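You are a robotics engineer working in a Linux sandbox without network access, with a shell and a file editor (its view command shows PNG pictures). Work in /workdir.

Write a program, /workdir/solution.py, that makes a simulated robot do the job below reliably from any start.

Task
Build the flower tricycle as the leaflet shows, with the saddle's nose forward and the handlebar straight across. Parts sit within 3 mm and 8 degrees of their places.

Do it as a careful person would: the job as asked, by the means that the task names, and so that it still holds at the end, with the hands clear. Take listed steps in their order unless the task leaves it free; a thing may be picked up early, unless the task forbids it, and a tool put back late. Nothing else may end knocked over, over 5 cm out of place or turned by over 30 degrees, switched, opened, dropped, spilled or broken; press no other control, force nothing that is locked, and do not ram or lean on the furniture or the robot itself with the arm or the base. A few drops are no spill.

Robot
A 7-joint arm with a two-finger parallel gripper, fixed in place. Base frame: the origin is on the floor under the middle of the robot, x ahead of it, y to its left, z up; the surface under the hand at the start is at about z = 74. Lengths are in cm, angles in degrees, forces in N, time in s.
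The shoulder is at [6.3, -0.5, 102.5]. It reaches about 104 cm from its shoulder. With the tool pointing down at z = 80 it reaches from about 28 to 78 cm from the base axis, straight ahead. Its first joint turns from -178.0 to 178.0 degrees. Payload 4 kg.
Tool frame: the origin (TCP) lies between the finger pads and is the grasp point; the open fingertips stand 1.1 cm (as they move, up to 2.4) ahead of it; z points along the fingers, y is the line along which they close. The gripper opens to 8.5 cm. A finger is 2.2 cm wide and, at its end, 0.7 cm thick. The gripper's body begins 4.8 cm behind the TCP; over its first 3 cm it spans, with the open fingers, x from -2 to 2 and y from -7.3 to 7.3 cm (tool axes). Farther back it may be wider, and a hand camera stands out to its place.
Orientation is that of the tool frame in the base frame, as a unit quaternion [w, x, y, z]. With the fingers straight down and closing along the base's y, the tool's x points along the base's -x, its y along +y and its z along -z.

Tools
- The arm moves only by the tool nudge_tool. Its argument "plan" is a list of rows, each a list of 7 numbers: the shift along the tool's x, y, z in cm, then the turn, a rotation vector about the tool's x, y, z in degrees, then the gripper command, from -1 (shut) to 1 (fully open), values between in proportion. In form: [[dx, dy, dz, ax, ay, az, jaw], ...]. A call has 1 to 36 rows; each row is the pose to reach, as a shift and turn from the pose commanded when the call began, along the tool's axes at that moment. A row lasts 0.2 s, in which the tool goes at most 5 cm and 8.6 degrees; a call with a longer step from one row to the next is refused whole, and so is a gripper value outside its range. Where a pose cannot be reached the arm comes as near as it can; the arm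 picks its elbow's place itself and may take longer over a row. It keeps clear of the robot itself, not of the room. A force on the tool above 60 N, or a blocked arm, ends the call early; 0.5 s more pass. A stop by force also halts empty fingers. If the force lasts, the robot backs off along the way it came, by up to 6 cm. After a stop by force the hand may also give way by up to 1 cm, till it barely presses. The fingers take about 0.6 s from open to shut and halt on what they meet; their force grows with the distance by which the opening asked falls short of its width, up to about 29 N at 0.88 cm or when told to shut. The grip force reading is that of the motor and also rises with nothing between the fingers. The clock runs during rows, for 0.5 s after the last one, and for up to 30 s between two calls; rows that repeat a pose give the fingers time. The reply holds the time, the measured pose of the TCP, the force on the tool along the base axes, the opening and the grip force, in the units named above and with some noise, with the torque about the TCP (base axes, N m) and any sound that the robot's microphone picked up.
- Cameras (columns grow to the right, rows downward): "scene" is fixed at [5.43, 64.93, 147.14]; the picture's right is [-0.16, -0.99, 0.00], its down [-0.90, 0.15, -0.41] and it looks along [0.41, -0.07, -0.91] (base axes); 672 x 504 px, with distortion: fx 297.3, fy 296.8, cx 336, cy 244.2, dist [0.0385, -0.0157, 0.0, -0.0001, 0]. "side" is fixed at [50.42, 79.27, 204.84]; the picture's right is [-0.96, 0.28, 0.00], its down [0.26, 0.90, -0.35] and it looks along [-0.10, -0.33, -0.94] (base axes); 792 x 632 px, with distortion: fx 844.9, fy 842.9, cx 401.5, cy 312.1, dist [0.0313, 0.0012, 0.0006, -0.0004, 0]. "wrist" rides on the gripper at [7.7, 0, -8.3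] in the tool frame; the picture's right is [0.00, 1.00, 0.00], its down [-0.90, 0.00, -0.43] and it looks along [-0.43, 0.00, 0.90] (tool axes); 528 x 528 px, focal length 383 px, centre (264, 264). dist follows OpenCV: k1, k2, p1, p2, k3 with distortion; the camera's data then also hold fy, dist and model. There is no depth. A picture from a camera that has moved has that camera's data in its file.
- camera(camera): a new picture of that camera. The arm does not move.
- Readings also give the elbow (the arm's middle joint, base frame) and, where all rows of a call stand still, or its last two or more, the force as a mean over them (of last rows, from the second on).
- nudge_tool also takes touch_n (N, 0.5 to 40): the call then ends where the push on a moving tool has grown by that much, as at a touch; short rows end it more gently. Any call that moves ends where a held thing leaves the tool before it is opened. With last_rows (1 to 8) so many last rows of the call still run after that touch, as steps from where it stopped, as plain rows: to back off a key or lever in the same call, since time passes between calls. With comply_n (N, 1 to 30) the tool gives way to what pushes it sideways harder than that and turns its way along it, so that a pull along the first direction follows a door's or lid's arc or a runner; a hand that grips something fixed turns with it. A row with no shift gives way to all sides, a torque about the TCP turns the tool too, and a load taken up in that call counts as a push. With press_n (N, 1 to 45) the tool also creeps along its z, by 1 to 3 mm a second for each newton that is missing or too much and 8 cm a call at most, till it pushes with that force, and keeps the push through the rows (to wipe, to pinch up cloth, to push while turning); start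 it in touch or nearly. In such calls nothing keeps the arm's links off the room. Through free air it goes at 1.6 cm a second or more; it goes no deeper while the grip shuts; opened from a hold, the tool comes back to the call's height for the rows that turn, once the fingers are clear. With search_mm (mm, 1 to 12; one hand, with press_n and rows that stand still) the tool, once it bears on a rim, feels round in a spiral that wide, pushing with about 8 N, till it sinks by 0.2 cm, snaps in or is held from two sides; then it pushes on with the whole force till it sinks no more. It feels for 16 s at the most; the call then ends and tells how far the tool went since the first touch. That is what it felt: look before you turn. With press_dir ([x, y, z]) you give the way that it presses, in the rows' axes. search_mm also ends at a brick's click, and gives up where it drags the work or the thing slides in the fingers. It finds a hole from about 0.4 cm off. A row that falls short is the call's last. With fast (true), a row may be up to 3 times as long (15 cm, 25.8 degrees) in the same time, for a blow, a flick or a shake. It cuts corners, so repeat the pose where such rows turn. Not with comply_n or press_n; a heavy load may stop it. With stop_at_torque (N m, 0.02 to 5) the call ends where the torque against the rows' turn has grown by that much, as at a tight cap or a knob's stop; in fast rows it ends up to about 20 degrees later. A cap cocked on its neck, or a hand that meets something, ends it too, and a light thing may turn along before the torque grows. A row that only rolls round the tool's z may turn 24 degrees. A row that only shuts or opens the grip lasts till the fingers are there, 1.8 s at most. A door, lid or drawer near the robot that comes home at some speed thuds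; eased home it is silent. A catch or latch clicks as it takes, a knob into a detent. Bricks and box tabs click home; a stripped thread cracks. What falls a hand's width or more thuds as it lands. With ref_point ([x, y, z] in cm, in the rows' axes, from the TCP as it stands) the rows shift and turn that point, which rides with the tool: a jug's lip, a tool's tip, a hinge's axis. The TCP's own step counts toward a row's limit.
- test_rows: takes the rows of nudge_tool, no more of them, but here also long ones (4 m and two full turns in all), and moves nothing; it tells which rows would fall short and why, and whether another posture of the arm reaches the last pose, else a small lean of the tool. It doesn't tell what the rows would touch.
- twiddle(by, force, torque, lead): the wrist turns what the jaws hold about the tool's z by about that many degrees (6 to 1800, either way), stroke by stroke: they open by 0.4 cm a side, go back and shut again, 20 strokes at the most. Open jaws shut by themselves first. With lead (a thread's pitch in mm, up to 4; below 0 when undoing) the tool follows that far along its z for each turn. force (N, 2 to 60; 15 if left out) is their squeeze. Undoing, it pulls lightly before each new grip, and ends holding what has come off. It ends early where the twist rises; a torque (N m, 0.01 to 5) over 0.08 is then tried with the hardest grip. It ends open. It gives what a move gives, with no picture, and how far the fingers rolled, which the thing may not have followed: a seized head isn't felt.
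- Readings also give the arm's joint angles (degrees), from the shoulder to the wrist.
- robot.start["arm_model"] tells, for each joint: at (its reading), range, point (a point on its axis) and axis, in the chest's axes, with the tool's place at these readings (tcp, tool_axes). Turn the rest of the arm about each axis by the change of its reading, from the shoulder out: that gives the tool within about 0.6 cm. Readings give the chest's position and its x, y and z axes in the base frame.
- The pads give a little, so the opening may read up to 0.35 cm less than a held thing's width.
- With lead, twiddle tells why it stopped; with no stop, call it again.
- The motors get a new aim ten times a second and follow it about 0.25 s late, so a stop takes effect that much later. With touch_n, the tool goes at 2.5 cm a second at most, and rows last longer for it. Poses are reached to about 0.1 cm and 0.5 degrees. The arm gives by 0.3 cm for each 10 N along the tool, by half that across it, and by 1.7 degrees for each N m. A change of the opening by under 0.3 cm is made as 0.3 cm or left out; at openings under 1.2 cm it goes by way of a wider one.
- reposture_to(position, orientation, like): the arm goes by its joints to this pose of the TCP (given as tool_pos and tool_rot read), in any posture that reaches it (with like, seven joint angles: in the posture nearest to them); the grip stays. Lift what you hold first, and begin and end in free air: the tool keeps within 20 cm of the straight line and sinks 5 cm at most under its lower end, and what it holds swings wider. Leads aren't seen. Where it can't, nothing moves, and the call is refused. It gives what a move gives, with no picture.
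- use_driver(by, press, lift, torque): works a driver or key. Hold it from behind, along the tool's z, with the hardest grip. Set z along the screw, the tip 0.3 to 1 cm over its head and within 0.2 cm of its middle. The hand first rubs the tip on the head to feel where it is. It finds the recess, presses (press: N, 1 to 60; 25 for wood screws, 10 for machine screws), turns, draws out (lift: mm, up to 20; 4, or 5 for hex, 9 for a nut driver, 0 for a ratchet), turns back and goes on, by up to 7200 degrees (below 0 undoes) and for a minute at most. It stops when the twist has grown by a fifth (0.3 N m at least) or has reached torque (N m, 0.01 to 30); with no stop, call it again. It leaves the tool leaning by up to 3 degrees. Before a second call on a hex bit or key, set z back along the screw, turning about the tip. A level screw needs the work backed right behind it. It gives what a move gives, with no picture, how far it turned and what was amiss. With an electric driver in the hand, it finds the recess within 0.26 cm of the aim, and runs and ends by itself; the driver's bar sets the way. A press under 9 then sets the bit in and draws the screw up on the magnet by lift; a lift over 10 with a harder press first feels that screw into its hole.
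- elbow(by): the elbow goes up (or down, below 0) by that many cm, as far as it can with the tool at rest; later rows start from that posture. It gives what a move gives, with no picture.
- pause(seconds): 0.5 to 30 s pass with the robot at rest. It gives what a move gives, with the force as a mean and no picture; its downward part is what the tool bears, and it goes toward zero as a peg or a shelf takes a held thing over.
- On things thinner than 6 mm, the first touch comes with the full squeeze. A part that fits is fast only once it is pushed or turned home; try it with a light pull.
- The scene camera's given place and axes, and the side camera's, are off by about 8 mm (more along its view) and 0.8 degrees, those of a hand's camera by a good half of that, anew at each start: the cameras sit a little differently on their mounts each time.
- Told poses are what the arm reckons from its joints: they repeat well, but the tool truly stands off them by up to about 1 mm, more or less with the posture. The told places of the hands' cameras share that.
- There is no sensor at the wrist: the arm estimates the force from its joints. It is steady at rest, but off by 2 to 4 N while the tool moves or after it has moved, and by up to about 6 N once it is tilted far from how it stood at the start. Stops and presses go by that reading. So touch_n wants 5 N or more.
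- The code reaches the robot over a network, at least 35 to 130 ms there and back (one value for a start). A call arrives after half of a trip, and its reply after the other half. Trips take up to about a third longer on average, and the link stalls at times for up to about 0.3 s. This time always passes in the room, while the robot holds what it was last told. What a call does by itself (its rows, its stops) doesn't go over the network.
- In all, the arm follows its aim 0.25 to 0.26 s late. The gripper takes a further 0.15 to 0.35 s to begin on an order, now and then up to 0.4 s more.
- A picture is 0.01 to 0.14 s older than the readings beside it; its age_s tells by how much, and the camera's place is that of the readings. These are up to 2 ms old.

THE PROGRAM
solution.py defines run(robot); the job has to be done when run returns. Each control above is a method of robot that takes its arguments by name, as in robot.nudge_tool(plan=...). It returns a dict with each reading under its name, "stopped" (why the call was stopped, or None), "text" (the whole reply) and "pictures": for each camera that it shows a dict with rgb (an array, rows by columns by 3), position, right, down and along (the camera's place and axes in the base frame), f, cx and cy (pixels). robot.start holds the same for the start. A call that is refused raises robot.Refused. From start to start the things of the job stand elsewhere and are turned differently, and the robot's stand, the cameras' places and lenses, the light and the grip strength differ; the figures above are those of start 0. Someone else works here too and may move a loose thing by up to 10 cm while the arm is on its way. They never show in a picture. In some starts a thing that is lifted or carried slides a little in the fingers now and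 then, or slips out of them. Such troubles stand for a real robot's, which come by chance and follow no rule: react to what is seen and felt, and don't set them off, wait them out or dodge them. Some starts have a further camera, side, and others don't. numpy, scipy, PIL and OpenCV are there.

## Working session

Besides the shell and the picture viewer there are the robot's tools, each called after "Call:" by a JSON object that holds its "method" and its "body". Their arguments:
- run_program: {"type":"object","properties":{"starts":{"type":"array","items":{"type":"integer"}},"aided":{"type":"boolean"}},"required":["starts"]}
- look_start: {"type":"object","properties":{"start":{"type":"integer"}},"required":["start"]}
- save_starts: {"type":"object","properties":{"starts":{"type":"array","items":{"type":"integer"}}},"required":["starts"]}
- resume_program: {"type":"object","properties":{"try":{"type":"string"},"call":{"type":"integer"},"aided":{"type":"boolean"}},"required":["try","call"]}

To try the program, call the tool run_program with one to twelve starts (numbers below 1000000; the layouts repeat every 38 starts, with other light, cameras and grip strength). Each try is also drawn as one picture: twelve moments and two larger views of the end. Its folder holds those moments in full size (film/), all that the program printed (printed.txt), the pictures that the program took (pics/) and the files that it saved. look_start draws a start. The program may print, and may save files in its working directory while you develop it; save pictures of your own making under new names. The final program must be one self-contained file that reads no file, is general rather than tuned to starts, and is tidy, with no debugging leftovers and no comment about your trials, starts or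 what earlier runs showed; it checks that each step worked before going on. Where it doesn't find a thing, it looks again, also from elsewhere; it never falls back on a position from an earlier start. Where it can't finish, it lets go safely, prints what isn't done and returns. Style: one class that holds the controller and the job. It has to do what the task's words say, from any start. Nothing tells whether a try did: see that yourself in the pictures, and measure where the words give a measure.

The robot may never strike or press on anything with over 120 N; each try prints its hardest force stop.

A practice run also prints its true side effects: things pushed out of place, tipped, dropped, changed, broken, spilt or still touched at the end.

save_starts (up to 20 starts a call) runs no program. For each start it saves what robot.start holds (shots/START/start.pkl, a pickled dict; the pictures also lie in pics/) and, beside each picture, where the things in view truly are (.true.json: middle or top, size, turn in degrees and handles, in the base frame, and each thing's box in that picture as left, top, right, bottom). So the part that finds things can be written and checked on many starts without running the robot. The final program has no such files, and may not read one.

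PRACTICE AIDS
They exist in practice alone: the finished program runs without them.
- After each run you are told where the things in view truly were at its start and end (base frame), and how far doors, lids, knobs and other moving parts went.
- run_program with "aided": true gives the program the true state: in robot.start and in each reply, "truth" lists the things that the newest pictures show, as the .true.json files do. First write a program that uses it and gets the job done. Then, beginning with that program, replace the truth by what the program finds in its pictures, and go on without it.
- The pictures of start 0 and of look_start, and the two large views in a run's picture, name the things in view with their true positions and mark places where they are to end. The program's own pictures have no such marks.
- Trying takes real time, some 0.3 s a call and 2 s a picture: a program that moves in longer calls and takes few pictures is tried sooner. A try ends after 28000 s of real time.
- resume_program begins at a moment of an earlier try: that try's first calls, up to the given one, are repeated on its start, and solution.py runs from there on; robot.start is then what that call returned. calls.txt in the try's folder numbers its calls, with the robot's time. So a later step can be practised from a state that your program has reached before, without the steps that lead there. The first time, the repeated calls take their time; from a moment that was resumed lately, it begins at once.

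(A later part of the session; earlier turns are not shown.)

```bash
cd /workdir; cat dev/kin.py dev/plan.py
```

```text
# ---------------------------------------------------------------- the arm

MAST, MAST_HEAD = np.array([-7.0, 17.0]), np.array([-5.0, 17.0, 150.0])  # the pole on the robot's own stand


def mast_room(shoulder, elbows, wrist):
    """How much room the arm's links have beside the mast and its head, for each elbow."""
    shares = np.linspace(0, 1, 6)[:, None, None]
    links = np.concatenate([shoulder + shares * (elbows - shoulder), wrist + shares * (elbows - wrist)])
    return np.minimum(np.linalg.norm(links[..., :2] - MAST, axis=-1) - 10, np.linalg.norm(links - MAST_HEAD, axis=-1) - 15).min(0)


def euler_zyz(M):
    """Both sets of angles (a, b, c) with M = Rz(a) Ry(b) Rz(c)."""
    one = np.degrees(np.stack([np.arctan2(M[..., 1, 2], M[..., 0, 2]), np.arccos(np.clip(M[..., 2, 2], -1, 1)),
                               np.arctan2(M[..., 2, 1], -M[..., 2, 0])], -1))
    return one, (one * [1, -1, 1] + [360, 180, 360]) % 360 - 180


def arm_of(start):
    """Shoulder, link lengths and joint ranges, from the model that the robot gives."""
    model = start['arm_model']
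    points = np.array(model['point']) @ np.array(start['chest axes']) + start['chest position']
    tcp = np.array(model['tcp']) @ np.array(start['chest axes']) + start['chest position']
    shoulder = np.array([*points[0, :2], points[1, 2]])
    return SimpleNamespace(shoulder=shoulder, upper=np.linalg.norm(points[3] - points[1]),
                           fore=np.linalg.norm(points[5] - points[3]), hand=np.linalg.norm(tcp - points[5]),
                           limits=np.array(model['range']))


def postures(arm, T, swivels):
    """Joint angles [swivel, wrist branch, joint], elbows and wrist for a tool pose; None out of reach."""
    wrist = T[:3, 3] - arm.hand * T[:3, 2]
    reach = np.linalg.norm(wrist - arm.shoulder)
    if not 20 < reach < arm.upper + arm.fore - 0.3:
        return None
    line = (wrist - arm.shoulder) / reach
    along = (arm.upper ** 2 - arm.fore ** 2 + reach ** 2) / (2 * reach)
    up = unit(Z - line * line[2])
    swing = np.radians(swivels)[:, None]
    out = up * np.cos(swing) + np.cross(line, up) * np.sin(swing)
    elbows = arm.shoulder + along * line + math.sqrt(arm.upper ** 2 - along ** 2) * out
    upper, fore = (elbows - arm.shoulder) / arm.upper, (wrist - elbows) / arm.fore
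    hinge = unit(np.cross(upper, fore))
    first, second = euler_zyz(np.stack([np.cross(hinge, upper), hinge, upper], -1))
    shoulder = np.where(np.abs(first[:, 2:]) < 110, first, second) * [1, 1, -1]
    bend = np.degrees(np.arccos((upper * fore).sum(1, keepdims=True)))
    rest = np.stack([np.cross(hinge, fore), hinge, fore], 1) @ T[:3, :3] * [-1, -1, 1]
    joints = np.stack([np.hstack([shoulder, bend, w * [-1, 1, -1]]) for w in euler_zyz(rest)], 1)
    return joints, elbows, wrist


def best_posture(arm, path):
    """The easiest posture in which the arm can follow the poses: (cost, joint angles at each pose), or None."""
    swivels = np.arange(-60.0, 61, 10)
    found = [postures(arm, T, swivels) for T in path]
    if any(f is None for f in found):
        return None
    q = np.array([f[0] for f in found])
    room = np.minimum(q - arm.limits[:, 0], arm.limits[:, 1] - q).min(0)
    cost = (np.abs(swivels)[:, None] / 30) ** 2 + (np.maximum(0, 1 - room / [25, 20, 25, 20, 35, 15, 25]) ** 2).sum(-1) * 5
    cost += np.maximum(0, 1 - np.abs(q[..., 5]).min(0) / 25) ** 2 * 4 + (np.abs(q[..., 4]).max(0) / 120) ** 2
    cost += np.maximum(0, 1 - q[..., 3].min(0) / 35) ** 2 * 6
    if len(path) > 1:
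        leap = np.abs(np.diff(q, axis=0))[..., 3:].max((0, 3))
        cost += np.where(leap > 70, np.inf, (leap / 50) ** 2)
    beside = np.min([mast_room(arm.shoulder, f[1], f[2]) for f in found], 0)
    cost += np.where(beside < 0, np.inf, np.maximum(0, 1 - beside / 4) ** 2 * 3)[:, None]
    cost[room.min(-1) < 4] = np.inf
    cost[np.array([f[1][:, 2] for f in found]).min(0) < arm.shoulder[2] + 3] = np.inf
    k = np.unravel_index(cost.argmin(), cost.shape)
    return (cost[k], q[:, k[0], k[1]]) if np.isfinite(cost[k]) else None


def tool_at(arm, joints):
    """The tool's pose and the elbow's place for these joint angles."""
    q = np.asarray(joints, float)
    upper = turn(Z * q[0]) @ turn(Y * q[1]) @ turn(-Z * q[2])
    fore = upper @ turn(Y * q[3])
    hand = fore @ turn(-Z * q[4]) @ turn(Y * q[5]) @ turn(-Z * q[6])
    elbow = arm.shoulder + arm.upper * upper[:, 2]
    return pose(elbow + arm.fore * fore[:, 2] + arm.hand * hand[:, 2], hand * [-1, -1, 1]), elbow


def tool_of(reading):
    w, x, y, z = reading['tool_rot']
    return pose(reading['tool_pos'], Rotation.from_quat([x, y, z, w]).as_matrix())


def fingertip(opening):
    """How far the fingertips stand ahead of the TCP; the fingers swing on links."""
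    return math.sqrt(5.75 ** 2 - (opening / 2 - 0.55) ** 2) - 3.3


FINGER_BOXES = 10


@functools.lru_cache(256)
def hand_boxes(narrow, wide):
    """Boxes [low, high] in the tool frame that hold the hand while it opens from narrow to wide; fingers first."""
    tip, root = fingertip(narrow), fingertip(wide)
    inner, outer = narrow / 2, wide / 2
    finger = [[(-1.1, inner, root - 3.75), (1.1, outer + 0.7, tip)],
              [(-0.9, inner + 0.7, root - 3.75), (0.9, outer + 1.35, tip - 0.6)],
              [(-1.5, inner, root - 4.4), (1.5, outer + 1.8, tip - 3.7)],
              [(-2.0, max(inner - 1.5, 0), root - 5.8), (2.0, outer + 3.3, tip - 4.3)],
              [(-2.0, max(inner - 3.0, 0), -9.6), (2.0, min(outer + 6.2, 7.4), tip - 5.7)]]
    mirrored = [[(a[0], -b[1], a[2]), (b[0], -a[1], b[2])] for a, b in finger]
    body = [[(-2, -3, -8), (2, 3, -4.7)], [(-4.2, -4.2, -26), (4.2, 4.2, -7.8)], [(-7, -7, -36), (7, 7, -26)],
            [(-6, -2.2, -12), (-3, 2.2, -7.8)], [(3, -1.8, -12.5), (10, 1.8, -7.5)], [(3, -4.9, -17), (8.8, 4.9, -13.8)]]
    return np.array(finger + mirrored + body)


def corners_of(boxes):
    picks = np.array([[(k >> axis) & 1 for axis in range(3)] for k in range(8)])
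    return np.where(picks, boxes[:, 1:], boxes[:, :1]).reshape(-1, 3)


# ---------------------------------------------------------------- grasps

STAND = [(16, z) for z in range(72, 93, 2)] + [(12, 94), (9, 97)]  # radii and heights of the robot's own stand
SPARE = 1.1  # how much wider than the part the jaws stand as they go round it


def levelled(body, T):
    """For a round part, the same pose spun about its axis so that its y is level."""
    if not body.round or abs(T[2, 2]) > 0.99:
        return T
    return pose(T[:3, 3], axes_from(T[:3, 2], Z))


@functools.cache
def hand_corners(width):
    corners = corners_of(hand_boxes(width, min(width + SPARE, 8.5)))
    corners = corners[ConvexHull(corners).vertices]
    return np.column_stack([corners, np.ones(len(corners))])


def height_of(tools, width):
    """The height of the hand's lowest point, for tool poses [..., 4, 4]."""
    return (tools[..., 2, :] @ hand_corners(width).T).min(-1)


def tilt_cost(tools, width, table):
    """The cost of the hand's tilt, more where the camera gets low; endless where the hand would touch the table."""
    tilt = np.degrees(np.arccos(np.clip(-tools[..., 2, 2], -1, 1)))
    cost = (tilt / 45) ** 2 + (np.maximum(0, -tools[..., 2, 0] - 0.55) / 0.2) ** 2
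    return np.where((height_of(tools, width) > table + 0.1) & (tilt < 96), cost, np.inf)


def pinches_of(body, T):
    """Grips on the outermost points of a part that lies at T, or of its head; they serve only to move it aside."""
    grips = []
    for points, way in itertools.product((body.corners, body.corners[body.corners[:, 2] > 0.72]), range(0, 180, 10)):
        closing = heading(way) @ T[:3, :3]
        along = points @ closing
        ends = np.array([points[np.abs(along - end) < 0.03].mean(0) for end in (along.min(), along.max())])
        skew = angle(ends[1] - ends[0], closing)
        if skew < 25 and np.ptp(along) < 7.5:
            grips.append(SimpleNamespace(middle=ends.mean(0), closing=closing, width=round(np.ptp(along), 1),
                                         patch=ends - ends.mean(0), cost=7 + skew / 5))
    return grips


def grasps_of(body, T, table, pinches):
    """The ways to take a part that lies at T: [(cost, tool pose in the part's frame, width)], cheapest first."""
    found = []
    down = -T[2, :3]
    for grip in body.grips + (pinches_of(body, T) if pinches else []):
        if abs(grip.closing @ down) > 0.6:
            continue
        steepest = unit(down - grip.closing * (grip.closing @ down))
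        tip = fingertip(grip.width)
        for closing, swing in itertools.product((grip.closing, -grip.closing), np.arange(-75, 76, 7.5)):
            along = turn(closing * swing) @ steepest
            axes = np.column_stack([np.cross(closing, along), closing, along])
            offsets = np.array([(x, 0, depth - tip) for x in np.arange(-3, 4) * 0.28 for depth in (0.35, 0.7, 1.1)])
            tools = np.tile(pose(rotation=axes), (len(offsets), 1, 1))
            tools[:, :3, 3] = grip.middle + offsets @ axes.T
            offsets[:, 2] -= np.maximum(table + 0.22 - height_of(T @ tools, grip.width), 0) / (along @ down)
            tools[:, :3, 3] = grip.middle + offsets @ axes.T
            patch = grip.patch @ axes - offsets[:, None]
            inset = np.minimum(1.1 - np.abs(patch[..., 0]), tip - patch[..., 2])
            covered = np.clip(inset / 0.4 + 0.2, 0, 1).mean(1)
            costs = grip.cost + 6 * (1 - covered) + 0.6 * np.abs(offsets[:, 0]) + tilt_cost(T @ tools, grip.width, table)
            found += [(costs[k], tools[k], grip.width) for k in np.unique(offsets.round(2), True, axis=0)[1]
                      if covered[k] > 0.3 and np.isfinite(costs[k])]
    return sorted(found, key=lambda f: f[0])


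def swept(boxes, by):
    """Boxes that hold these ones all along a shift."""
    return boxes + np.array([np.minimum(by, 0), np.maximum(by, 0)])


def room_for(boxes, T, cloud):
    """The distance from each of the hand's boxes to the cloud, as far as it is under 2.5 cm."""
    local = T[:3, :3].T @ cloud.T - (T[:3, 3] @ T[:3, :3])[:, None]
    distances = []
    for group in (boxes[:FINGER_BOXES], boxes[FINGER_BOXES:]):
        near = ((local > group[:, 0].min(0)[:, None] - 2.5) & (local < group[:, 1].max(0)[:, None] + 2.5)).all(0)
        points = local[:, near]
        outside = np.maximum(np.maximum(group[:, 0, :, None] - points, points - group[:, 1, :, None]), 0)
        distances.append(np.sqrt((outside ** 2).sum(1).min(1, initial=2.5 ** 2)))
    return np.concatenate(distances)


def crowding(cloud, placings, slack=0.0):
    """The cost of how close the hand comes to the cloud in these (boxes, pose) pairs; the fingers may come closest."""
    cost = 0.0
    for boxes, T in placings:
        distances = room_for(boxes, T, cloud) + slack
        fingers, body = distances[:FINGER_BOXES].min() - 0.12, distances[FINGER_BOXES:].min() - 0.5
        if min(fingers, body) < 0:
            return np.inf
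        cost = max(cost, 5 * max(0, 1 - min(fingers, body) / 0.6) ** 2 + 1 - body / 2)
    return cost


def add_up(cost, more_costs, limit):
    """The sum of the costs, worked out only as long as it stays under the limit."""
    while cost < limit and (more := next(more_costs, None)) is not None:
        cost += more
    return cost


def key_of(numbers):
    return (numbers * 20).round().astype(int).tobytes()


def nearest_alike(body, T, near):
    """Of the poses in which a part looks as at T, the one turned least from near."""
    best = min((T @ same for same in body.alike), key=lambda A: gap(A, near)[1])
    return pose(best[:3, 3], axes_from(best[:3, 2], near[:3, 0])) if body.round else best
```

```bash
cd /workdir; cat dev/models.py
```

```text
# ---------------------------------------------------------------- the kit (each part's z is along its peg or axis)

def peg(length, radius, tip, colour, drawn=True):
    return lathe([(-length, tip), (-length + 1.9 * (radius - tip), radius), (0, radius)], colour, drawn=drawn)


def knob(low, high, radius, below, above, colour, **placing):
    """A cylinder with rounded edges."""
    return lathe([(low, radius - below), (low + 0.3 * below, radius - 0.3 * below), (low + below, radius),
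                  (high - above, radius), (high - 0.3 * above, radius - 0.3 * above), (high, radius - above)],
                 colour, **placing)


REAR, FRONT, SEAT, HEAD = (-8.81, 0, 6.13), (8.72, 0, 6.02), (-2.0, 0, 10.8), (2.8, 0, 13.0)
BOARD, PLATFORM, PEG_Y, PIN_Y, HUB_Y, EYE_Y = 1.4, 7.9, 1.95, 7.61, 5.47, 2.6
SPINS = [pose(rotation=Z * spin) for spin in range(0, 360, 15)]
HOLDER_TOP, BLOCK_TOP, RACK_PITCH, RACK_AXIS, REST_AXIS = 3.4, 2.42, 6.5, 5.1, 2.1


def frame_pieces():
    rear, front = np.array(REAR), np.array(FRONT)
    fork = np.array([HEAD[0], 0, 9.26])
    pieces = [slab(rounded(13.97, 6.75, 2.15), 0, BOARD, 'walnut'),
              lathe([(-8.6, 0.33), (-8.2, 0.5), (8.2, 0.5), (8.6, 0.33)], 'wood', rear, Y),
              rod(rear - 3.86 * Y, rear + 3.86 * Y, 0.77, 'gold'), rod((REAR[0], 0, BOARD), rear, 0.5, 'gold'),
              box((REAR[0] - 2, REAR[0] + 2), (-3.5, 3.5), (PLATFORM - 0.3, PLATFORM), 'pale'),
              rod((SEAT[0], 0, BOARD), SEAT, 0.68, 'gold'), hole(SEAT, Z, 0.365),
              rod((HEAD[0], 0, 8.7), HEAD, 0.68, 'gold'), hole(HEAD, Z, 0.365),
              rod(rear, (SEAT[0], 0, 6.2), 0.5, 'gold'), rod((SEAT[0], 0, 6.2), (HEAD[0], 0, 9.64), 0.5, 'gold'),
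              rod(fork - 2.6 * Y, fork + 2.6 * Y, 0.47, 'gold'),
              rod(front - 1.7 * Y, front - EYE_Y * Y, 1.12, 'gold', 24),
              rod(front + 1.7 * Y, front + 3.15 * Y, 1.12, 'gold', 24)]
    for side in (-1, 1):
        stud = np.array([REAR[0], side * PEG_Y, PLATFORM])
        pieces += [rod(stud, stud + Z, 0.32, 'wood'), hole(rear + [0, side * PIN_Y, 0.48], Z, 0.2),
                   rod(fork + side * 2.155 * Y, front + [-0.7, side * 2.155, 0.4], 0.395, 'gold'),
                   box(FRONT[0] + side * 2.81 + np.array([-0.45, 0.45]), (-1.36, 1.36), (BOARD, 2.0), 'walnut')]
    return pieces


def saddle_pieces():
    def outline(inset):
        arcs = [((1.9, 0.28), 0.27, 0, 71.5), ((-1.115, 0.68), 0.845, 71.5, 180),
                ((-1.115, -0.68), 0.845, 180, 288.5), ((1.9, -0.28), 0.27, 288.5, 360)]
        return [np.array(centre) + (radius - inset) * heading(a)[:2]
                for centre, radius, first, last in arcs for a in np.linspace(first, last, 5)]
    seat = [[(*p, z) for p in outline(inset)] for z, inset in [(0.65, 0.13), (0.78, 0), (1.62, 0), (1.76, 0.13)]]
    return [peg(2.0, 0.346, 0.22, 'wood'), lathe([(0, 0.605), (0.65, 0.605)], 'gold'), loft(seat, 'black')]


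def wheel_pieces():
    rim = lathe([(-0.69, 4.38), (-0.57, 4.49), (0.57, 4.49), (0.69, 4.38)], 'brown', count=48)
    faces = [lathe([(0.6, 3.76), (0.73, 3.76)], 'white', axis=side * Z, count=32) for side in (-1, 1)]
    return [rim, *faces, lathe([(-1.59, 1.0), (1.59, 1.0)], 'wood'), hole(1.59 * Z, Z, 0.56), hole(-1.59 * Z, -Z, 0.56)]


def holder_pieces():
    weave = slab(rounded(2.08, 4.0, 2.03), 0, 3.15, 'gold')
    weave.crease[:] = False
    return [weave, slab(rounded(1.83, 3.8, 1.82), 3.05, HOLDER_TOP, 'moss'),
            *[hole((0, side * PEG_Y, HOLDER_TOP), Z, 0.37) for side in (-1, 1)]]


def rack_pieces():
    pieces = [box((-4.5, 4.5), (-9, 9), (0, 0.6), 'wood')]
    for k in (-1, 0, 1):
        pieces += [box((-3.3, 3.3), k * RACK_PITCH + side * np.array([0.78, 1.3]), (0.6, 2.0), 'wood', False)
                   for side in (-1, 1)]
    return pieces


def rest_pieces():
    """The axle's rest; the axle lies along x with the inner face of its head at x = 1.15."""
    pieces = [box((-4, 4), (-2, 2), (0, 0.3), 'wood'), box((1.8, 2.5), (-1.6, 1.6), (0.3, 1.1), 'wood', False),
              box((-2.95, -2.25), (-1.6, 1.6), (0.3, 1.6), 'wood', False)]
    return pieces + [box((x, x + 0.6), (side * 0.55, side * 1.05), (0.3, 2.2), 'wood', False)
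                     for x in (-0.05, -3.55) for side in (-1, 1)]


def leaflet_pieces():
    """The leaflet leans back along its y."""
    sheet = [[(-21, y, z), (21, y, z), (21, y + 0.2, z), (-21, y + 0.2, z)] for y, z in [(-9.65, 0), (3.8, 26.5)]]
    prop = [[(-15, a, z), (15, a, z), (15, b, z), (-15, b, z)] for a, b, z in [(-8, 9.65, 0), (0.5, 1.0, 19)]]
    return [loft(sheet, 'print'), loft(prop, 'white', False)]


def finger_shape(opening):
    """What the hand's camera sees of the fingers."""
    boxes = hand_boxes(opening, opening)[:FINGER_BOXES // 2]
    return shape([box(xs, side * np.maximum(ys, opening / 2), zs, 'black', False)
                  for xs, ys, zs in boxes.transpose(0, 2, 1) for side in (-1, 1)])


def strip_shape(opening):
    """The light strips on the edges of the finger pads, on which the hand's camera is checked."""
    tip = fingertip(opening)
    return shape([box((1.1, 1.11), side * (opening / 2 + np.array([0.19, 0.7])), (tip - 3.76, tip - 0.33), 'any')
                  for side in (-1, 1)])


def surface_of(body, spacing):
    """Points spread over the outside of a shape, with their normals and colours; each stands for spacing squared."""
    chance = np.random.default_rng(0)
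    points, normals, colours = [], [], []
    for piece in body.pieces:
        if not len(piece.quads):
            continue
        a, b, c, d, normal = piece.quads.transpose(1, 0, 2)
        ends = np.cumsum(np.linalg.norm(np.cross(d - a, c - b), axis=1) / 2) / spacing ** 2
        k = np.searchsorted(ends, np.arange(0.5, ends[-1]))
        order = np.arange(len(k))[:, None] + chance.integers(1000)
        u, v = order * 0.7548777 % 1, order * 0.5698403 % 1
        first, second = (np.linalg.norm(e[k], axis=1, keepdims=True) + 1e-6 for e in (b - a, d - c))
        v = (np.sqrt(first ** 2 + v * (second ** 2 - first ** 2) + 1e-12) - first + 1e-6 * v) / (second - first + 1e-6)
        v = np.clip(np.where(np.abs(second - first) < 1e-3, order * 0.5698403 % 1, v), 0, 1)
        points.append((a[k] + u * (b - a)[k]) * (1 - v) + (c[k] + u * (d - c)[k]) * v)
        normals.append(normal[k])
        colours += [piece.colour] * len(k)
    points, normals = np.vstack(points), np.vstack(normals)
    depth = np.maximum.reduceat((points + 0.01 * normals) @ body.planes[:, :3].T - body.planes[:, 3], body.firsts, axis=1)
    outside = depth.min(1) > 0
    return SimpleNamespace(points=points[outside], normals=normals[outside], colours=np.array(colours)[outside],
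                           area=spacing ** 2)


def rest_pose(body, up, height=None, yaws=range(0, 360, 15), handy=False):
    """A way to lie on a level top at z = 0: the direction in the shape that points up, and its origin's height.

    Where the shape's z isn't upright, its peg points along x. Parts are put aside only in handy rests."""
    up = unit(up)
    rotation = axes_from(up, -Z if abs(up[2]) < 0.99 else X).T
    lowest = (body.corners @ up).min()
    return SimpleNamespace(pose=pose(Z * (-lowest if height is None else height), rotation), up=up, yaws=yaws, handy=handy)


def leaning(way, degrees):
    return np.asarray(way) * math.sin(math.radians(degrees)) + Z * math.cos(math.radians(degrees))


def flat_grip(middle, closing, width, across, sizes, cost=0.0):
    """A grip on two opposite faces; the patch is what the pads should cover, across and along them."""
    grid = np.linspace(-1, 1, 5)
    patch = [a * sizes[0] * np.asarray(across) + b * sizes[1] * np.cross(closing, across) for a in grid for b in grid]
    return SimpleNamespace(middle=np.array(middle, float), closing=np.array(closing, float), width=width,
                           patch=np.array(patch), cost=cost)


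def rod_grips(middle, axis, width, half_length, cost=0.0):
    """The grips from all sides on a round piece."""
    return [flat_grip(middle, turn(axis * spin) @ X, width, axis, (half_length, 0), cost) for spin in range(0, 180, 15)]


def describe_handling(kit):
    """Adds the key colours and their area, the rests, the grips, and the turns that leave each part the same."""
    half, once, side = range(0, 180, 15), [0], heading(71.5)
    flanks = [-side, -side * [1, -1, 1]]
    spins, halves = SPINS, SPINS[::12]
    handling = {
        'leaflet': (['print'], 500, [dict(up=Z)], [], []),
        'frame': (['walnut'], 250, [dict(up=Z)],
                  [flat_grip(np.subtract(top, 1.3 * Z), Y, 1.36, Z, (1.0, 0), k) for k, top in enumerate((SEAT, HEAD))], []),
        'block': (['wood'], 250, [dict(up=Z, yaws=half)], [], []),
        'rack': (['wood'], 70, [dict(up=Z, yaws=half)], [], []),
        'rest': (['wood'], 16, [dict(up=Z)], [], []),
        'wheel': (['brown', 'white'], 20,
                  [dict(up=X, height=RACK_AXIS, yaws=half), dict(up=X, yaws=half, handy=True), dict(up=Z, yaws=once),
                   dict(up=leaning(X, 15), yaws=range(0, 360, 30))],
                  [flat_grip(radius * heading(a), Z, 1.46, heading(a), (0.9, 0.8), cost)
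                   for a in range(0, 360, 15) for radius, cost in ((2.55, 0), (3.25, 1.5))]
                  + [g for z in (-1.2, 1.2) for g in rod_grips(z * Z, Z, 2.0, 0.35, 4)],
                  [flip @ spin for flip in (np.eye(4), pose(rotation=X * 180)) for spin in spins]),
        'pin': (['red'], 2.5,
                [dict(up=X, handy=True), dict(up=Z, height=BLOCK_TOP, yaws=once), dict(up=Z, yaws=once),
                 dict(up=-Z, yaws=once)],
                [*rod_grips(1.55 * Z, Z, 1.58, 0.43), flat_grip(0.3 * Z, Z, 3.99, X, (0.15, 0.15), 4)], spins),
        'axle': (['blue'], 3.4, [dict(up=X, height=REST_AXIS), dict(up=leaning(X, 83), handy=True), dict(up=-Z, yaws=once)],
                 rod_grips(1.05 * Z, Z, 1.99, 0.5), spins),
        'holder': (['moss', 'gold'], 26,
                   [dict(up=Z, yaws=half, handy=True), dict(up=X), dict(up=-Z, yaws=half)],
                   [flat_grip(2.3 * Z, X, 4.1, Y, (0.8, 0.9)), flat_grip(1.1 * Z, X, 4.1, Y, (0.8, 0.9), 1),
                    flat_grip(1.7 * Z, Y, 7.85, X, (0.1, 1.0), 4)], halves),
        'rose': (['rose', 'stem'], 9.5,
                 [dict(up=Z, yaws=once), dict(up=Z, height=BLOCK_TOP, yaws=once), dict(up=-Z, yaws=once),
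                  dict(up=leaning(X, 64), handy=True), dict(up=leaning(X, 85), handy=True)],
                 rod_grips(1.5 * Z, Z, 3.45, 0.55), spins),
        'saddle': (['black'], 6.5,
                   [dict(up=Z, height=BLOCK_TOP), dict(up=-Z), dict(up=X, handy=True), dict(up=-X)]
                   + [dict(up=leaning(flank, tilt), handy=tilt == 90) for flank in flanks for tilt in (90, 72)],
                   [flat_grip((0.105, 0, 1.2), X, 4.13, Y, (0.28, 0.42)),
                    flat_grip((-1.115, 0, 1.2), Y, 3.05, X, (0, 0.42), 1),
                    *[flat_grip((0.12, k * 0.29, 1.2), heading(-k * 17.7), 4.28, Z, (0.42, 0), 1.5) for k in (-1, 1)],
                    *[flat_grip((*at, 1.2), Z, 1.11, X, (0.3, 0.3), 3) for at in [(1.5, 0), (-1.2, 1), (-1.2, -1)]]],
                   [np.eye(4)]),
        'handlebar': (['gold'], 9,
                      [dict(up=Z, height=BLOCK_TOP, yaws=half), dict(up=X, handy=True)],
                      [flat_grip(3.1 * Z, X, 1.18, Y, (0.8, 0.5)), *rod_grips(1.4 * Z, Z, 1.19, 0.8, 3)], halves)}
    for kind, (keys, area, rests, grips, alike) in handling.items():
        body = kit[kind]
        body.keys, body.key_area, body.grips, body.alike = keys, area, grips, alike or [np.eye(4)]
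        body.is_part, body.round, body.soft = bool(alike), len(alike) > 2, kind in ('holder', 'rose')
        body.rests = [rest_pose(body, **rest) for rest in rests]


def make_kit():
    caps = [knob(3.16, 4.38, 0.72, 0.1, 0.25, 'white', at=3.39 * Z, axis=side * Y) for side in (-1, 1)]
    kit = {
        'frame': frame_pieces(), 'wheel': wheel_pieces(), 'saddle': saddle_pieces(), 'rack': rack_pieces(),
        'rest': rest_pieces(), 'leaflet': leaflet_pieces(),
        'pin': [peg(1.7, 0.175, 0.06, 'brass'), lathe([(0, 0.405), (0.71, 0.405)], 'red'),
                knob(0.71, 2.29, 0.79, 0.41, 0.31, 'red')],
        'axle': [peg(5.2, 0.503, 0.27, 'wood'), knob(0, 1.87, 0.995, 0.4, 0.3, 'blue')],
        'rose': [peg(2.0, 0.335, 0.19, 'stem'), lathe([(0, 0.6), (0.4, 1.12)], 'stem'),
                 lathe([(0.4, 1.05), (0.6, 1.3), (0.95, 1.57), (1.99, 1.78), (2.4, 0.85)], 'rose')],
        'holder': holder_pieces(),
        'handlebar': [peg(2.0, 0.346, 0.22, 'wood'), rod((0, 0, 0), 3.39 * Z, 0.595, 'gold'),
                      rod((0, -3.16, 3.39), (0, 3.16, 3.39), 0.585, 'gold'), *caps],
        'block': [box((-10, 10), (-7, 7), (0, BLOCK_TOP), 'wood')]}
    kit = {kind: shape(pieces) for kind, pieces in kit.items()}
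    for body in kit.values():
        body.skin = surface_of(body, body.radius / 14)
        body.cloud = np.vstack([surface_of(body, max(0.3, body.radius / 30)).points, body.corners])
    describe_handling(kit)
    return kit


def make_slot(name, kind, place, axis, way, stroke):
    """A part's seat on the frame, the way that it goes in, and how far."""
    return SimpleNamespace(name=name, kind=kind, seat=pose(place, axes_from(axis, X)), way=np.array(way, float),
                           stroke=stroke, part=None, misses=0)


def make_steps():
    """The leaflet's steps in their order."""
    rear, front, sides = np.array(REAR), np.array(FRONT), (('left', 1), ('right', -1))
    return [*[make_slot(f'{name} rear wheel', 'wheel', rear + side * HUB_Y * Y, Y, -side * Y, 4.7) for name, side in sides],
            *[make_slot(f'{name} linchpin', 'pin', rear + [0, side * PIN_Y, 0.5], Z, -Z, 1.7) for name, side in sides],
            make_slot('front wheel', 'wheel', (FRONT[0], 0, BOARD + 4.49), Y, -Z, 2.3),
            make_slot('front axle', 'axle', front - EYE_Y * Y, -Y, Y, 5.2),
            make_slot('flower holder', 'holder', (REAR[0], 0, PLATFORM), Z, -Z, 1.0),
            *[make_slot(f'{name} rose', 'rose', (REAR[0], side * PEG_Y, PLATFORM + HOLDER_TOP), Z, -Z, 2.0)
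              for name, side in sides],
            make_slot('saddle', 'saddle', SEAT, Z, -Z, 2.0), make_slot('handlebar', 'handlebar', HEAD, Z, -Z, 2.0)]
```

```bash
cd /workdir; sed -n 585,606p dev/job.py; cat dev/vision.py
```

```text
    def nearest_seat(self, slot, T):
        """Of the poses in which a part sits right in the slot, the one turned least from T."""
        seat = self.frame.pose @ slot.seat
        if slot is self.parking:
            return pose(seat[:3, 3], axes_from(seat[:3, 2], T[:3, 0]))
        return nearest_alike(self.kit[slot.kind], seat, T)

    def routes_to(self, slot):
        """Where a slot's part may go: to its seat, or into the empty head tube, to be taken anew from above."""
        parks = slot.kind in ('pin', 'saddle') and not self.parking.part
        return [self.seat_of(goal) for goal in [self.parking] * parks + [slot]]

    def best_plan(self, parts, targets, limit, lying=None):
        best = None
        for target, part in itertools.product(targets, parts):
            best = self.plan(part, target, best.cost if best else limit, lying) or best
        return best

    def free_spot(self, part):
        """A place on the bare table, in easy reach, with room round it."""
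        taken = cKDTree(self.obstacles(part)[:, :2])


# ---------------------------------------------------------------- what the pictures show

RAGGED = 0.1  # how far the petals stand off a rose's smooth shape


def tones_of(rgb):
    """Each pixel as the logarithms of red over green, blue over green, and green."""
    red, green, blue = np.log(cv2.GaussianBlur(rgb.astype(np.float32), (0, 0), 0.6) + 10).transpose(2, 0, 1)
    return np.dstack([red - green, blue - green, green])


def table_tones(rgb):
    """The tones of the pixels that have the table's pale green."""
    tones = tones_of(rgb)[::4, ::4].reshape(-1, 3)
    greenness = -(tones[:, 0] + tones[:, 1]) / 2
    return tones[(greenness > 0.04) & (greenness < 0.13) & (np.abs(tones[:, 0] - tones[:, 1]) < 0.17) & (tones[:, 2] > 4.4)]


def colour_maps(rgb, table_tone):
    """For each colour, how well each pixel fits it, from 0 to 255 (no other colour fits better)."""
    tones = tones_of(rgb) - np.float32(table_tone)
    misfit = {}
    for name, mean, (a, b, c, d, e, f) in PALETTE:
        whitened = cv2.transform(tones - np.float32(mean), np.float32([[a, b, c], [0, d, e], [0, 0, f]]))
        value = cv2.transform(whitened * whitened, np.full((1, 3), 0.5)) - math.log(a * d * f)
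        misfit[name] = np.minimum(misfit.get(name, value), value)
    least = np.minimum.reduce([*misfit.values(), np.full(rgb.shape[:2], ODD_COLOUR, np.float32)])
    maps = {name: (255 * np.exp((least - value) / 2.5)).astype(np.uint8) for name, value in misfit.items()}
    grey = cv2.GaussianBlur(tones[..., 2], (0, 0), 1.0)
    busy = cv2.blur((grey < cv2.dilate(grey, np.ones((5, 5))) - 0.12).astype(np.float32), (41, 41))
    light = cv2.blur(np.float32(maps['white'] > 100), (41, 41))
    maps['print'] = np.uint8((busy > 0.12) & (light > 0.3) & (cv2.blur(maps['table'], (5, 5)) < 200)) * 255
    return maps


def camera_pose(picture):
    left, _, right = np.linalg.svd(np.column_stack([picture['right'], picture['down'], picture['along']]))
    return pose(picture['position'], left @ right)


def view_of(picture, table_tone):
    """A picture of the hand's camera, made ready for measuring."""
    rgb = picture['rgb']
    return SimpleNamespace(rgb=rgb, soft=cv2.GaussianBlur(rgb.astype(np.float32), (0, 0), 0.7), focal=picture['f'],
                           centre=np.array([picture['cx'], picture['cy']]) - 0.5, colours=colour_maps(rgb, table_tone),
                           camera=camera_pose(picture), blockers=[], free=np.ones(rgb.shape[:2], np.uint8))


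def pixels_of(view, points):
    seen = apply(inverse(view.camera), points)
    return seen[..., :2] / np.maximum(seen[..., 2:], 1e-3) * view.focal + view.centre


def ray_of(view, pixel):
    return view.camera[:3, :3] @ unit([*((pixel - view.centre) / view.focal), 1])


def cover(view, things):
    """Where the view is free of these (shape, pose) pairs."""
    free = np.ones(view.rgb.shape[:2], np.uint8)
    for body, T in things:
        for piece in body.pieces:
            points = apply(T, piece.quads[:, :4].reshape(-1, 3))
            points = points[(points - view.camera[:3, 3]) @ view.camera[:3, 2] > 1.5]
            if len(points):
                cv2.fillConvexPoly(free, cv2.convexHull(pixels_of(view, points).round().astype(np.int32)), 0)
    return free


def unblocked(view, points, others, margin):
    clear = np.ones(len(points), bool)
    for body, T in [*view.blockers, *others]:
        back = inverse(T)
        clear[clear] = ~hidden(body, apply(back, points[clear]), apply(back, view.camera[:3, 3]), -margin)
    return clear


def skin_seen(body, T, view):
    """The points of the skin that face the camera unhidden, the area in pixels that each covers, and its colour."""
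    skin, eye = body.skin, apply(inverse(T), view.camera[:3, 3])
    to_eye = eye - skin.points
    far = np.linalg.norm(to_eye, axis=1)
    areas = (to_eye * skin.normals).sum(1) / far ** 3 * skin.area * view.focal ** 2
    shown = areas > 0
    shown[shown] = ~hidden(body, skin.points[shown], eye)
    return apply(T, skin.points[shown]), areas[shown], skin.colours[shown]


def colour_fits(view, points, colours):
    """How well the picture has these colours at the points [..., point, 3], and which of them are in view."""
    pixels = pixels_of(view, points)
    shown = inside(view, pixels, 0)
    columns, rows = np.moveaxis(np.where(shown[..., None], pixels + 0.5, 0).astype(int), -1, 0)
    fits = np.zeros(shown.shape)
    for colour in set(colours):
        own = colours == colour
        fits[..., own] = view.colours[colour][rows[..., own], columns[..., own]] / 255
    return fits, shown & (view.free[rows, columns] > 0)


def likeness(body, T, view, others=()):
    """The share of the shape that the view shows, and the share of that which has the right colours."""
    points, areas, colours = skin_seen(body, T, view)
    fits, shown = colour_fits(view, points, colours)
    shown[shown] = unblocked(view, points[shown], others, -0.05)
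    return (areas @ shown) / max(areas.sum(), 1e-6), (areas @ (shown * fits)) / max(areas @ shown, 1e-6)


def evidence(body, T, views, shifts):
    """For each shift of the pose, the pixels that speak for the shape less those that speak against it."""
    total = np.zeros(len(shifts))
    for view in views:
        points, areas, colours = skin_seen(body, T, view)
        fits, shown = colour_fits(view, points + shifts[:, None], colours)
        total += (shown * (fits - 0.4)) @ areas
    return total


def turned(body, T, vector):
    """The pose turned about the shape's middle."""
    middle = apply(T, body.middle)
    return pose(middle, vector) @ shifted(T, -middle)


def lattice(count, first=X, second=Y):
    steps = range(-count, count + 1)
    return np.array([a * first + b * second for a in steps for b in steps])


def climb(body, T, views, step, swing, plane=(X, Y)):
    """Slides and turns a pose in a plane to where the colours fit best: (evidence, pose)."""
    grid = lattice(2, *plane)
    for _ in range(3):
        turns = [turned(body, T, np.cross(*plane) * by) for by in (0, -swing, swing)]
        scores = np.array([evidence(body, A, views, grid * step) for A in turns])
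        k, shift = np.unravel_index(scores.argmax(), scores.shape)
        T, step, swing = shifted(turns[k], grid[shift] * step), step / 2, swing / 2
    return scores.max(), T


def patches_of(view, colours, free, scale):
    """The pixels of each patch of these colours; scale is in pixels to the cm."""
    mask = np.uint8(np.maximum.reduce([view.colours[c] for c in colours]) > 200) * free
    mask = cv2.morphologyEx(mask, cv2.MORPH_OPEN, np.ones((3, 3)))
    mask = cv2.morphologyEx(mask, cv2.MORPH_CLOSE, np.ones((int(scale / 8) * 2 + 3,) * 2))
    count, labels = cv2.connectedComponents(mask)
    return [np.argwhere(labels == k)[:, ::-1] for k in range(1, count)]


def middles_of(pixels, count):
    """The middles of so many equal shares of a patch, cut across its length."""
    length = np.linalg.eigh(np.cov(pixels.T))[1][:, -1]
    return [share.mean(0) for share in np.array_split(pixels[(pixels @ length).argsort()], count)]


def on_level(view, pixel, height):
    """Where the pixel's ray comes down to this height."""
    ray, eye = ray_of(view, pixel), view.camera[:3, 3]
    return eye + ray * (height - eye[2]) / min(ray[2], -0.05)


def match(body, floors, view, pixel, views, wide=2):
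    """The poses that fit best for a shape whose key colours show at this pixel, with their rests."""
    step = body.radius / 9
    grid = lattice(wide) * step
    found = []
    for rest in body.rests:
        tried = []
        for floor in floors:
            for yaw in rest.yaws:
                T = pose(Z * floor, Z * yaw) @ rest.pose
                T = shifted(T, on_level(view, pixel, T[2, 3]) - T[:3, 3])
                points, areas, colours = skin_seen(body, T, view)
                weights = areas * (np.isin(colours, body.keys) + 1e-3)
                key = weights @ points / weights.sum()
                T = shifted(T, on_level(view, pixel, key[2]) - key)
                scores = evidence(body, T, views, grid)
                tried.append((scores.max(), shifted(T, grid[scores.argmax()]), rest))
        found += sorted(tried, key=lambda f: -f[0])[:2]
    found = sorted(found, key=lambda f: -f[0])[:6]
    found = sorted([(*climb(body, T, views, step / 2, 8), rest) for _, T, rest in found], key=lambda f: -f[0])
    return [(T, rest) for score, T, rest in found[:4] if score > max(0.7 * found[0][0], 0)]


def edge_offsets(view, pixels, normals, colours, outer, reach):
    """How far along each normal the picture has the edge, and how clear it is there.

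    The normals point away from the shape; at its outline (outer) the shape's colour has to end at the edge."""
    steps = np.arange(-reach - 2.5, reach + 2.51, 0.5)
    lines = pixels[:, None] + steps[:, None] * normals[:, None]
    along = normals[:, None, ::-1] * [1, -1]
    profile = sum(sample(view.soft, lines + k * along) for k in (-1, 0, 1)) / 3
    slope = np.linalg.norm(profile[:, 6:-4] - profile[:, 4:-6], axis=2)
    own = np.ones(lines.shape[:2])
    for colour in set(colours) & set(view.colours):
        own[colours == colour] = sample(view.colours[colour], lines[colours == colour]) / 255
    within, without = (own[:, :-10] + own[:, 2:-8]) / 2, (own[:, 10:] + own[:, 8:-2]) / 2
    plausible = np.where(outer[:, None], (0.15 + within) * (1.3 - without), 0.6 * (0.15 + np.maximum(within, without)))
    steps = steps[5:-5]
    merit = np.sqrt(slope) * plausible * np.exp(-0.5 * (steps / (0.8 * reach)) ** 2)
    merit = np.where((slope[:, 1:-1] >= slope[:, 2:]) & (slope[:, 1:-1] > slope[:, :-2]), merit[:, 1:-1], 0)
    k, line = merit.argmax(1) + 1, np.arange(len(merit))
    before, peak, after = slope[line, k - 1], slope[line, k], slope[line, k + 1]
    offsets = steps[k] + 0.25 * np.clip((before - after) / np.minimum(before - 2 * peak + after, -1e-6), -2, 2)
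    return offsets, np.clip((peak - 3) / 9, 0, 1) * np.clip(2 * plausible[line, k], 0, 1) * (merit.max(1) > 0)


def edge_rows(body, T, view, reach, others):
    """For points on the shape's edges: their places, how a small move shifts them, their offsets, clearness and scatter."""
    eye = view.camera[:3, 3]
    size = body.radius * view.focal / np.linalg.norm(apply(T, body.middle) - eye)
    edge, outer, points, outward = outline_of(body, apply(inverse(T), eye), np.clip(size / 25, 1.5, 4) / view.focal)
    points, outward = apply(T, points), outward @ T[:3, :3].T
    pixels, depths = pixels_of(view, points), (points - eye) @ view.camera[:3, 2]
    shown = inside(view, pixels, reach + 3) & (depths > 3)
    shown[shown] = unblocked(view, points[shown], others, 0.06)
    if not shown.any():
        return np.zeros((0, 3)), np.zeros((0, 6)), np.zeros(0), np.zeros(0), np.zeros(0)
    edge, outer, points, outward, pixels, depths = (a[shown] for a in (edge, outer, points, outward, pixels, depths))
    across = outward @ view.camera[:3, :2]
    offsets, weights = edge_offsets(view, pixels, unit(across), body.edge_colours[edge], outer, reach)
    pull = outward * (view.focal / depths / np.linalg.norm(across, axis=1))[:, None]
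    rows = np.hstack([pull, np.radians(np.cross(points - apply(T, body.middle), pull))])
    return points, rows, offsets, weights, np.where(body.edge_colours[edge] == 'rose', np.maximum(1, RAGGED * view.focal / depths), 1)


def difference(body, A, B):
    """The shift of the shape's middle and the turn that lead from pose B to pose A."""
    return np.concatenate([apply(A, body.middle) - apply(B, body.middle), turn_of(A[:3, :3] @ B[:3, :3].T)])


def fit(body, guess, views, spread, reaches, others=(), focus=None, expected=None):
    """Moves a pose till the shape's edges lie on those of the views.

    spread tells how far the pose may be from the expected one (three shifts, three turns, or their covariance).
    Edges near the point focus count most. Gives the pose, its covariance, and how many edge points were found
    (support) as a share of those in view (agreement)."""
    prior = np.linalg.inv(np.diag(np.square(spread)) if np.ndim(spread) == 1 else spread)
    expected, T = guess if expected is None else expected, guess
    for reach in reaches:
        found = [edge_rows(body, T, view, reach, others) for view in views]
        points, rows, offsets, clear, scatter = map(np.concatenate, zip(*found))
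        rows, offsets = rows / scatter[:, None], offsets / scatter
        base = clear / 4 if focus is None else clear / 4 / (1 + (np.linalg.norm(points - focus, axis=1) / 5) ** 2)
        stray, move = difference(body, T, expected), np.zeros(6)
        for width in (1, 0.5, 0.3, 0.2, 0.2):
            weights = base / (1 + ((offsets - rows @ move) / max(0.6, reach * width)) ** 2) ** 2
            information = rows.T @ (rows * weights[:, None]) + prior
            move = np.linalg.solve(information, rows.T @ (weights * offsets) - prior @ stray)
        T = shifted(turned(body, T, move[3:]), move[:3])
    support = clear @ np.exp(-0.5 * (offsets - rows @ move) ** 2)
    return SimpleNamespace(pose=T, covariance=np.linalg.inv(information), support=support,
                           agreement=support / max(len(clear), 1))


def best_agreeing(body, fits, view, others=()):
    """The first of the fits that suits the newest view about as well as the last one, made on that view alone."""
    alone = [fit(body, f.pose, [view], (1e-3,) * 6, (2,), others).agreement for f in fits]
    return next(f for f, agreement in zip(fits, alone) if agreement >= 0.85 * alone[-1])


def find_strips(view, opening):
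    """Where the camera sees the fingers' light strips: [(place in its own frame, place in the tool frame)]."""
    strips, tip, bare = strip_shape(opening), fingertip(opening), altered(view, blockers=[])
    marks = [(y, z, dy, 0) for y, dy in ((0.19, -1), (0.7, 1)) for z in (1.5, 2.0, 2.5, 3.0, 3.5)]
    marks += [(y, 3.76, 0, 1) for y in (0.3, 0.45, 0.6)]
    pairs = np.array([(1.1, side * (opening / 2 + y + out * dy), tip - z - out * dz)
                      for side in (-1, 1) for y, z, dy, dz in marks for out in (-0.09, 0.09)])
    shifts = np.mgrid[-1.3:1.3:0.08, -1:1:0.07, -1.6:1.6:0.1].reshape(3, -1).T
    light = sample(np.log(view.soft.mean(2) + 10), pixels_of(view, pairs + shifts[:, None]))
    contrast = np.clip(light[:, ::2] - light[:, 1::2], -0.3, 0.3).mean(1) - light[:, ::2].std(1)
    seen = max([fit(strips, pose(shifts[k]), [bare], (1, 1, 1, 0.5, 0.5, 0.7), (4, 3, 2, 2)) for k in contrast.argsort()[-4:]],
               key=lambda f: f.agreement)
    places = [strips.middle + side * 2.5 * Y for side in (-1, 1)]
    return [(apply(inverse(view.camera) @ seen.pose, p), p) for p in places if seen.agreement > 0.6]
```

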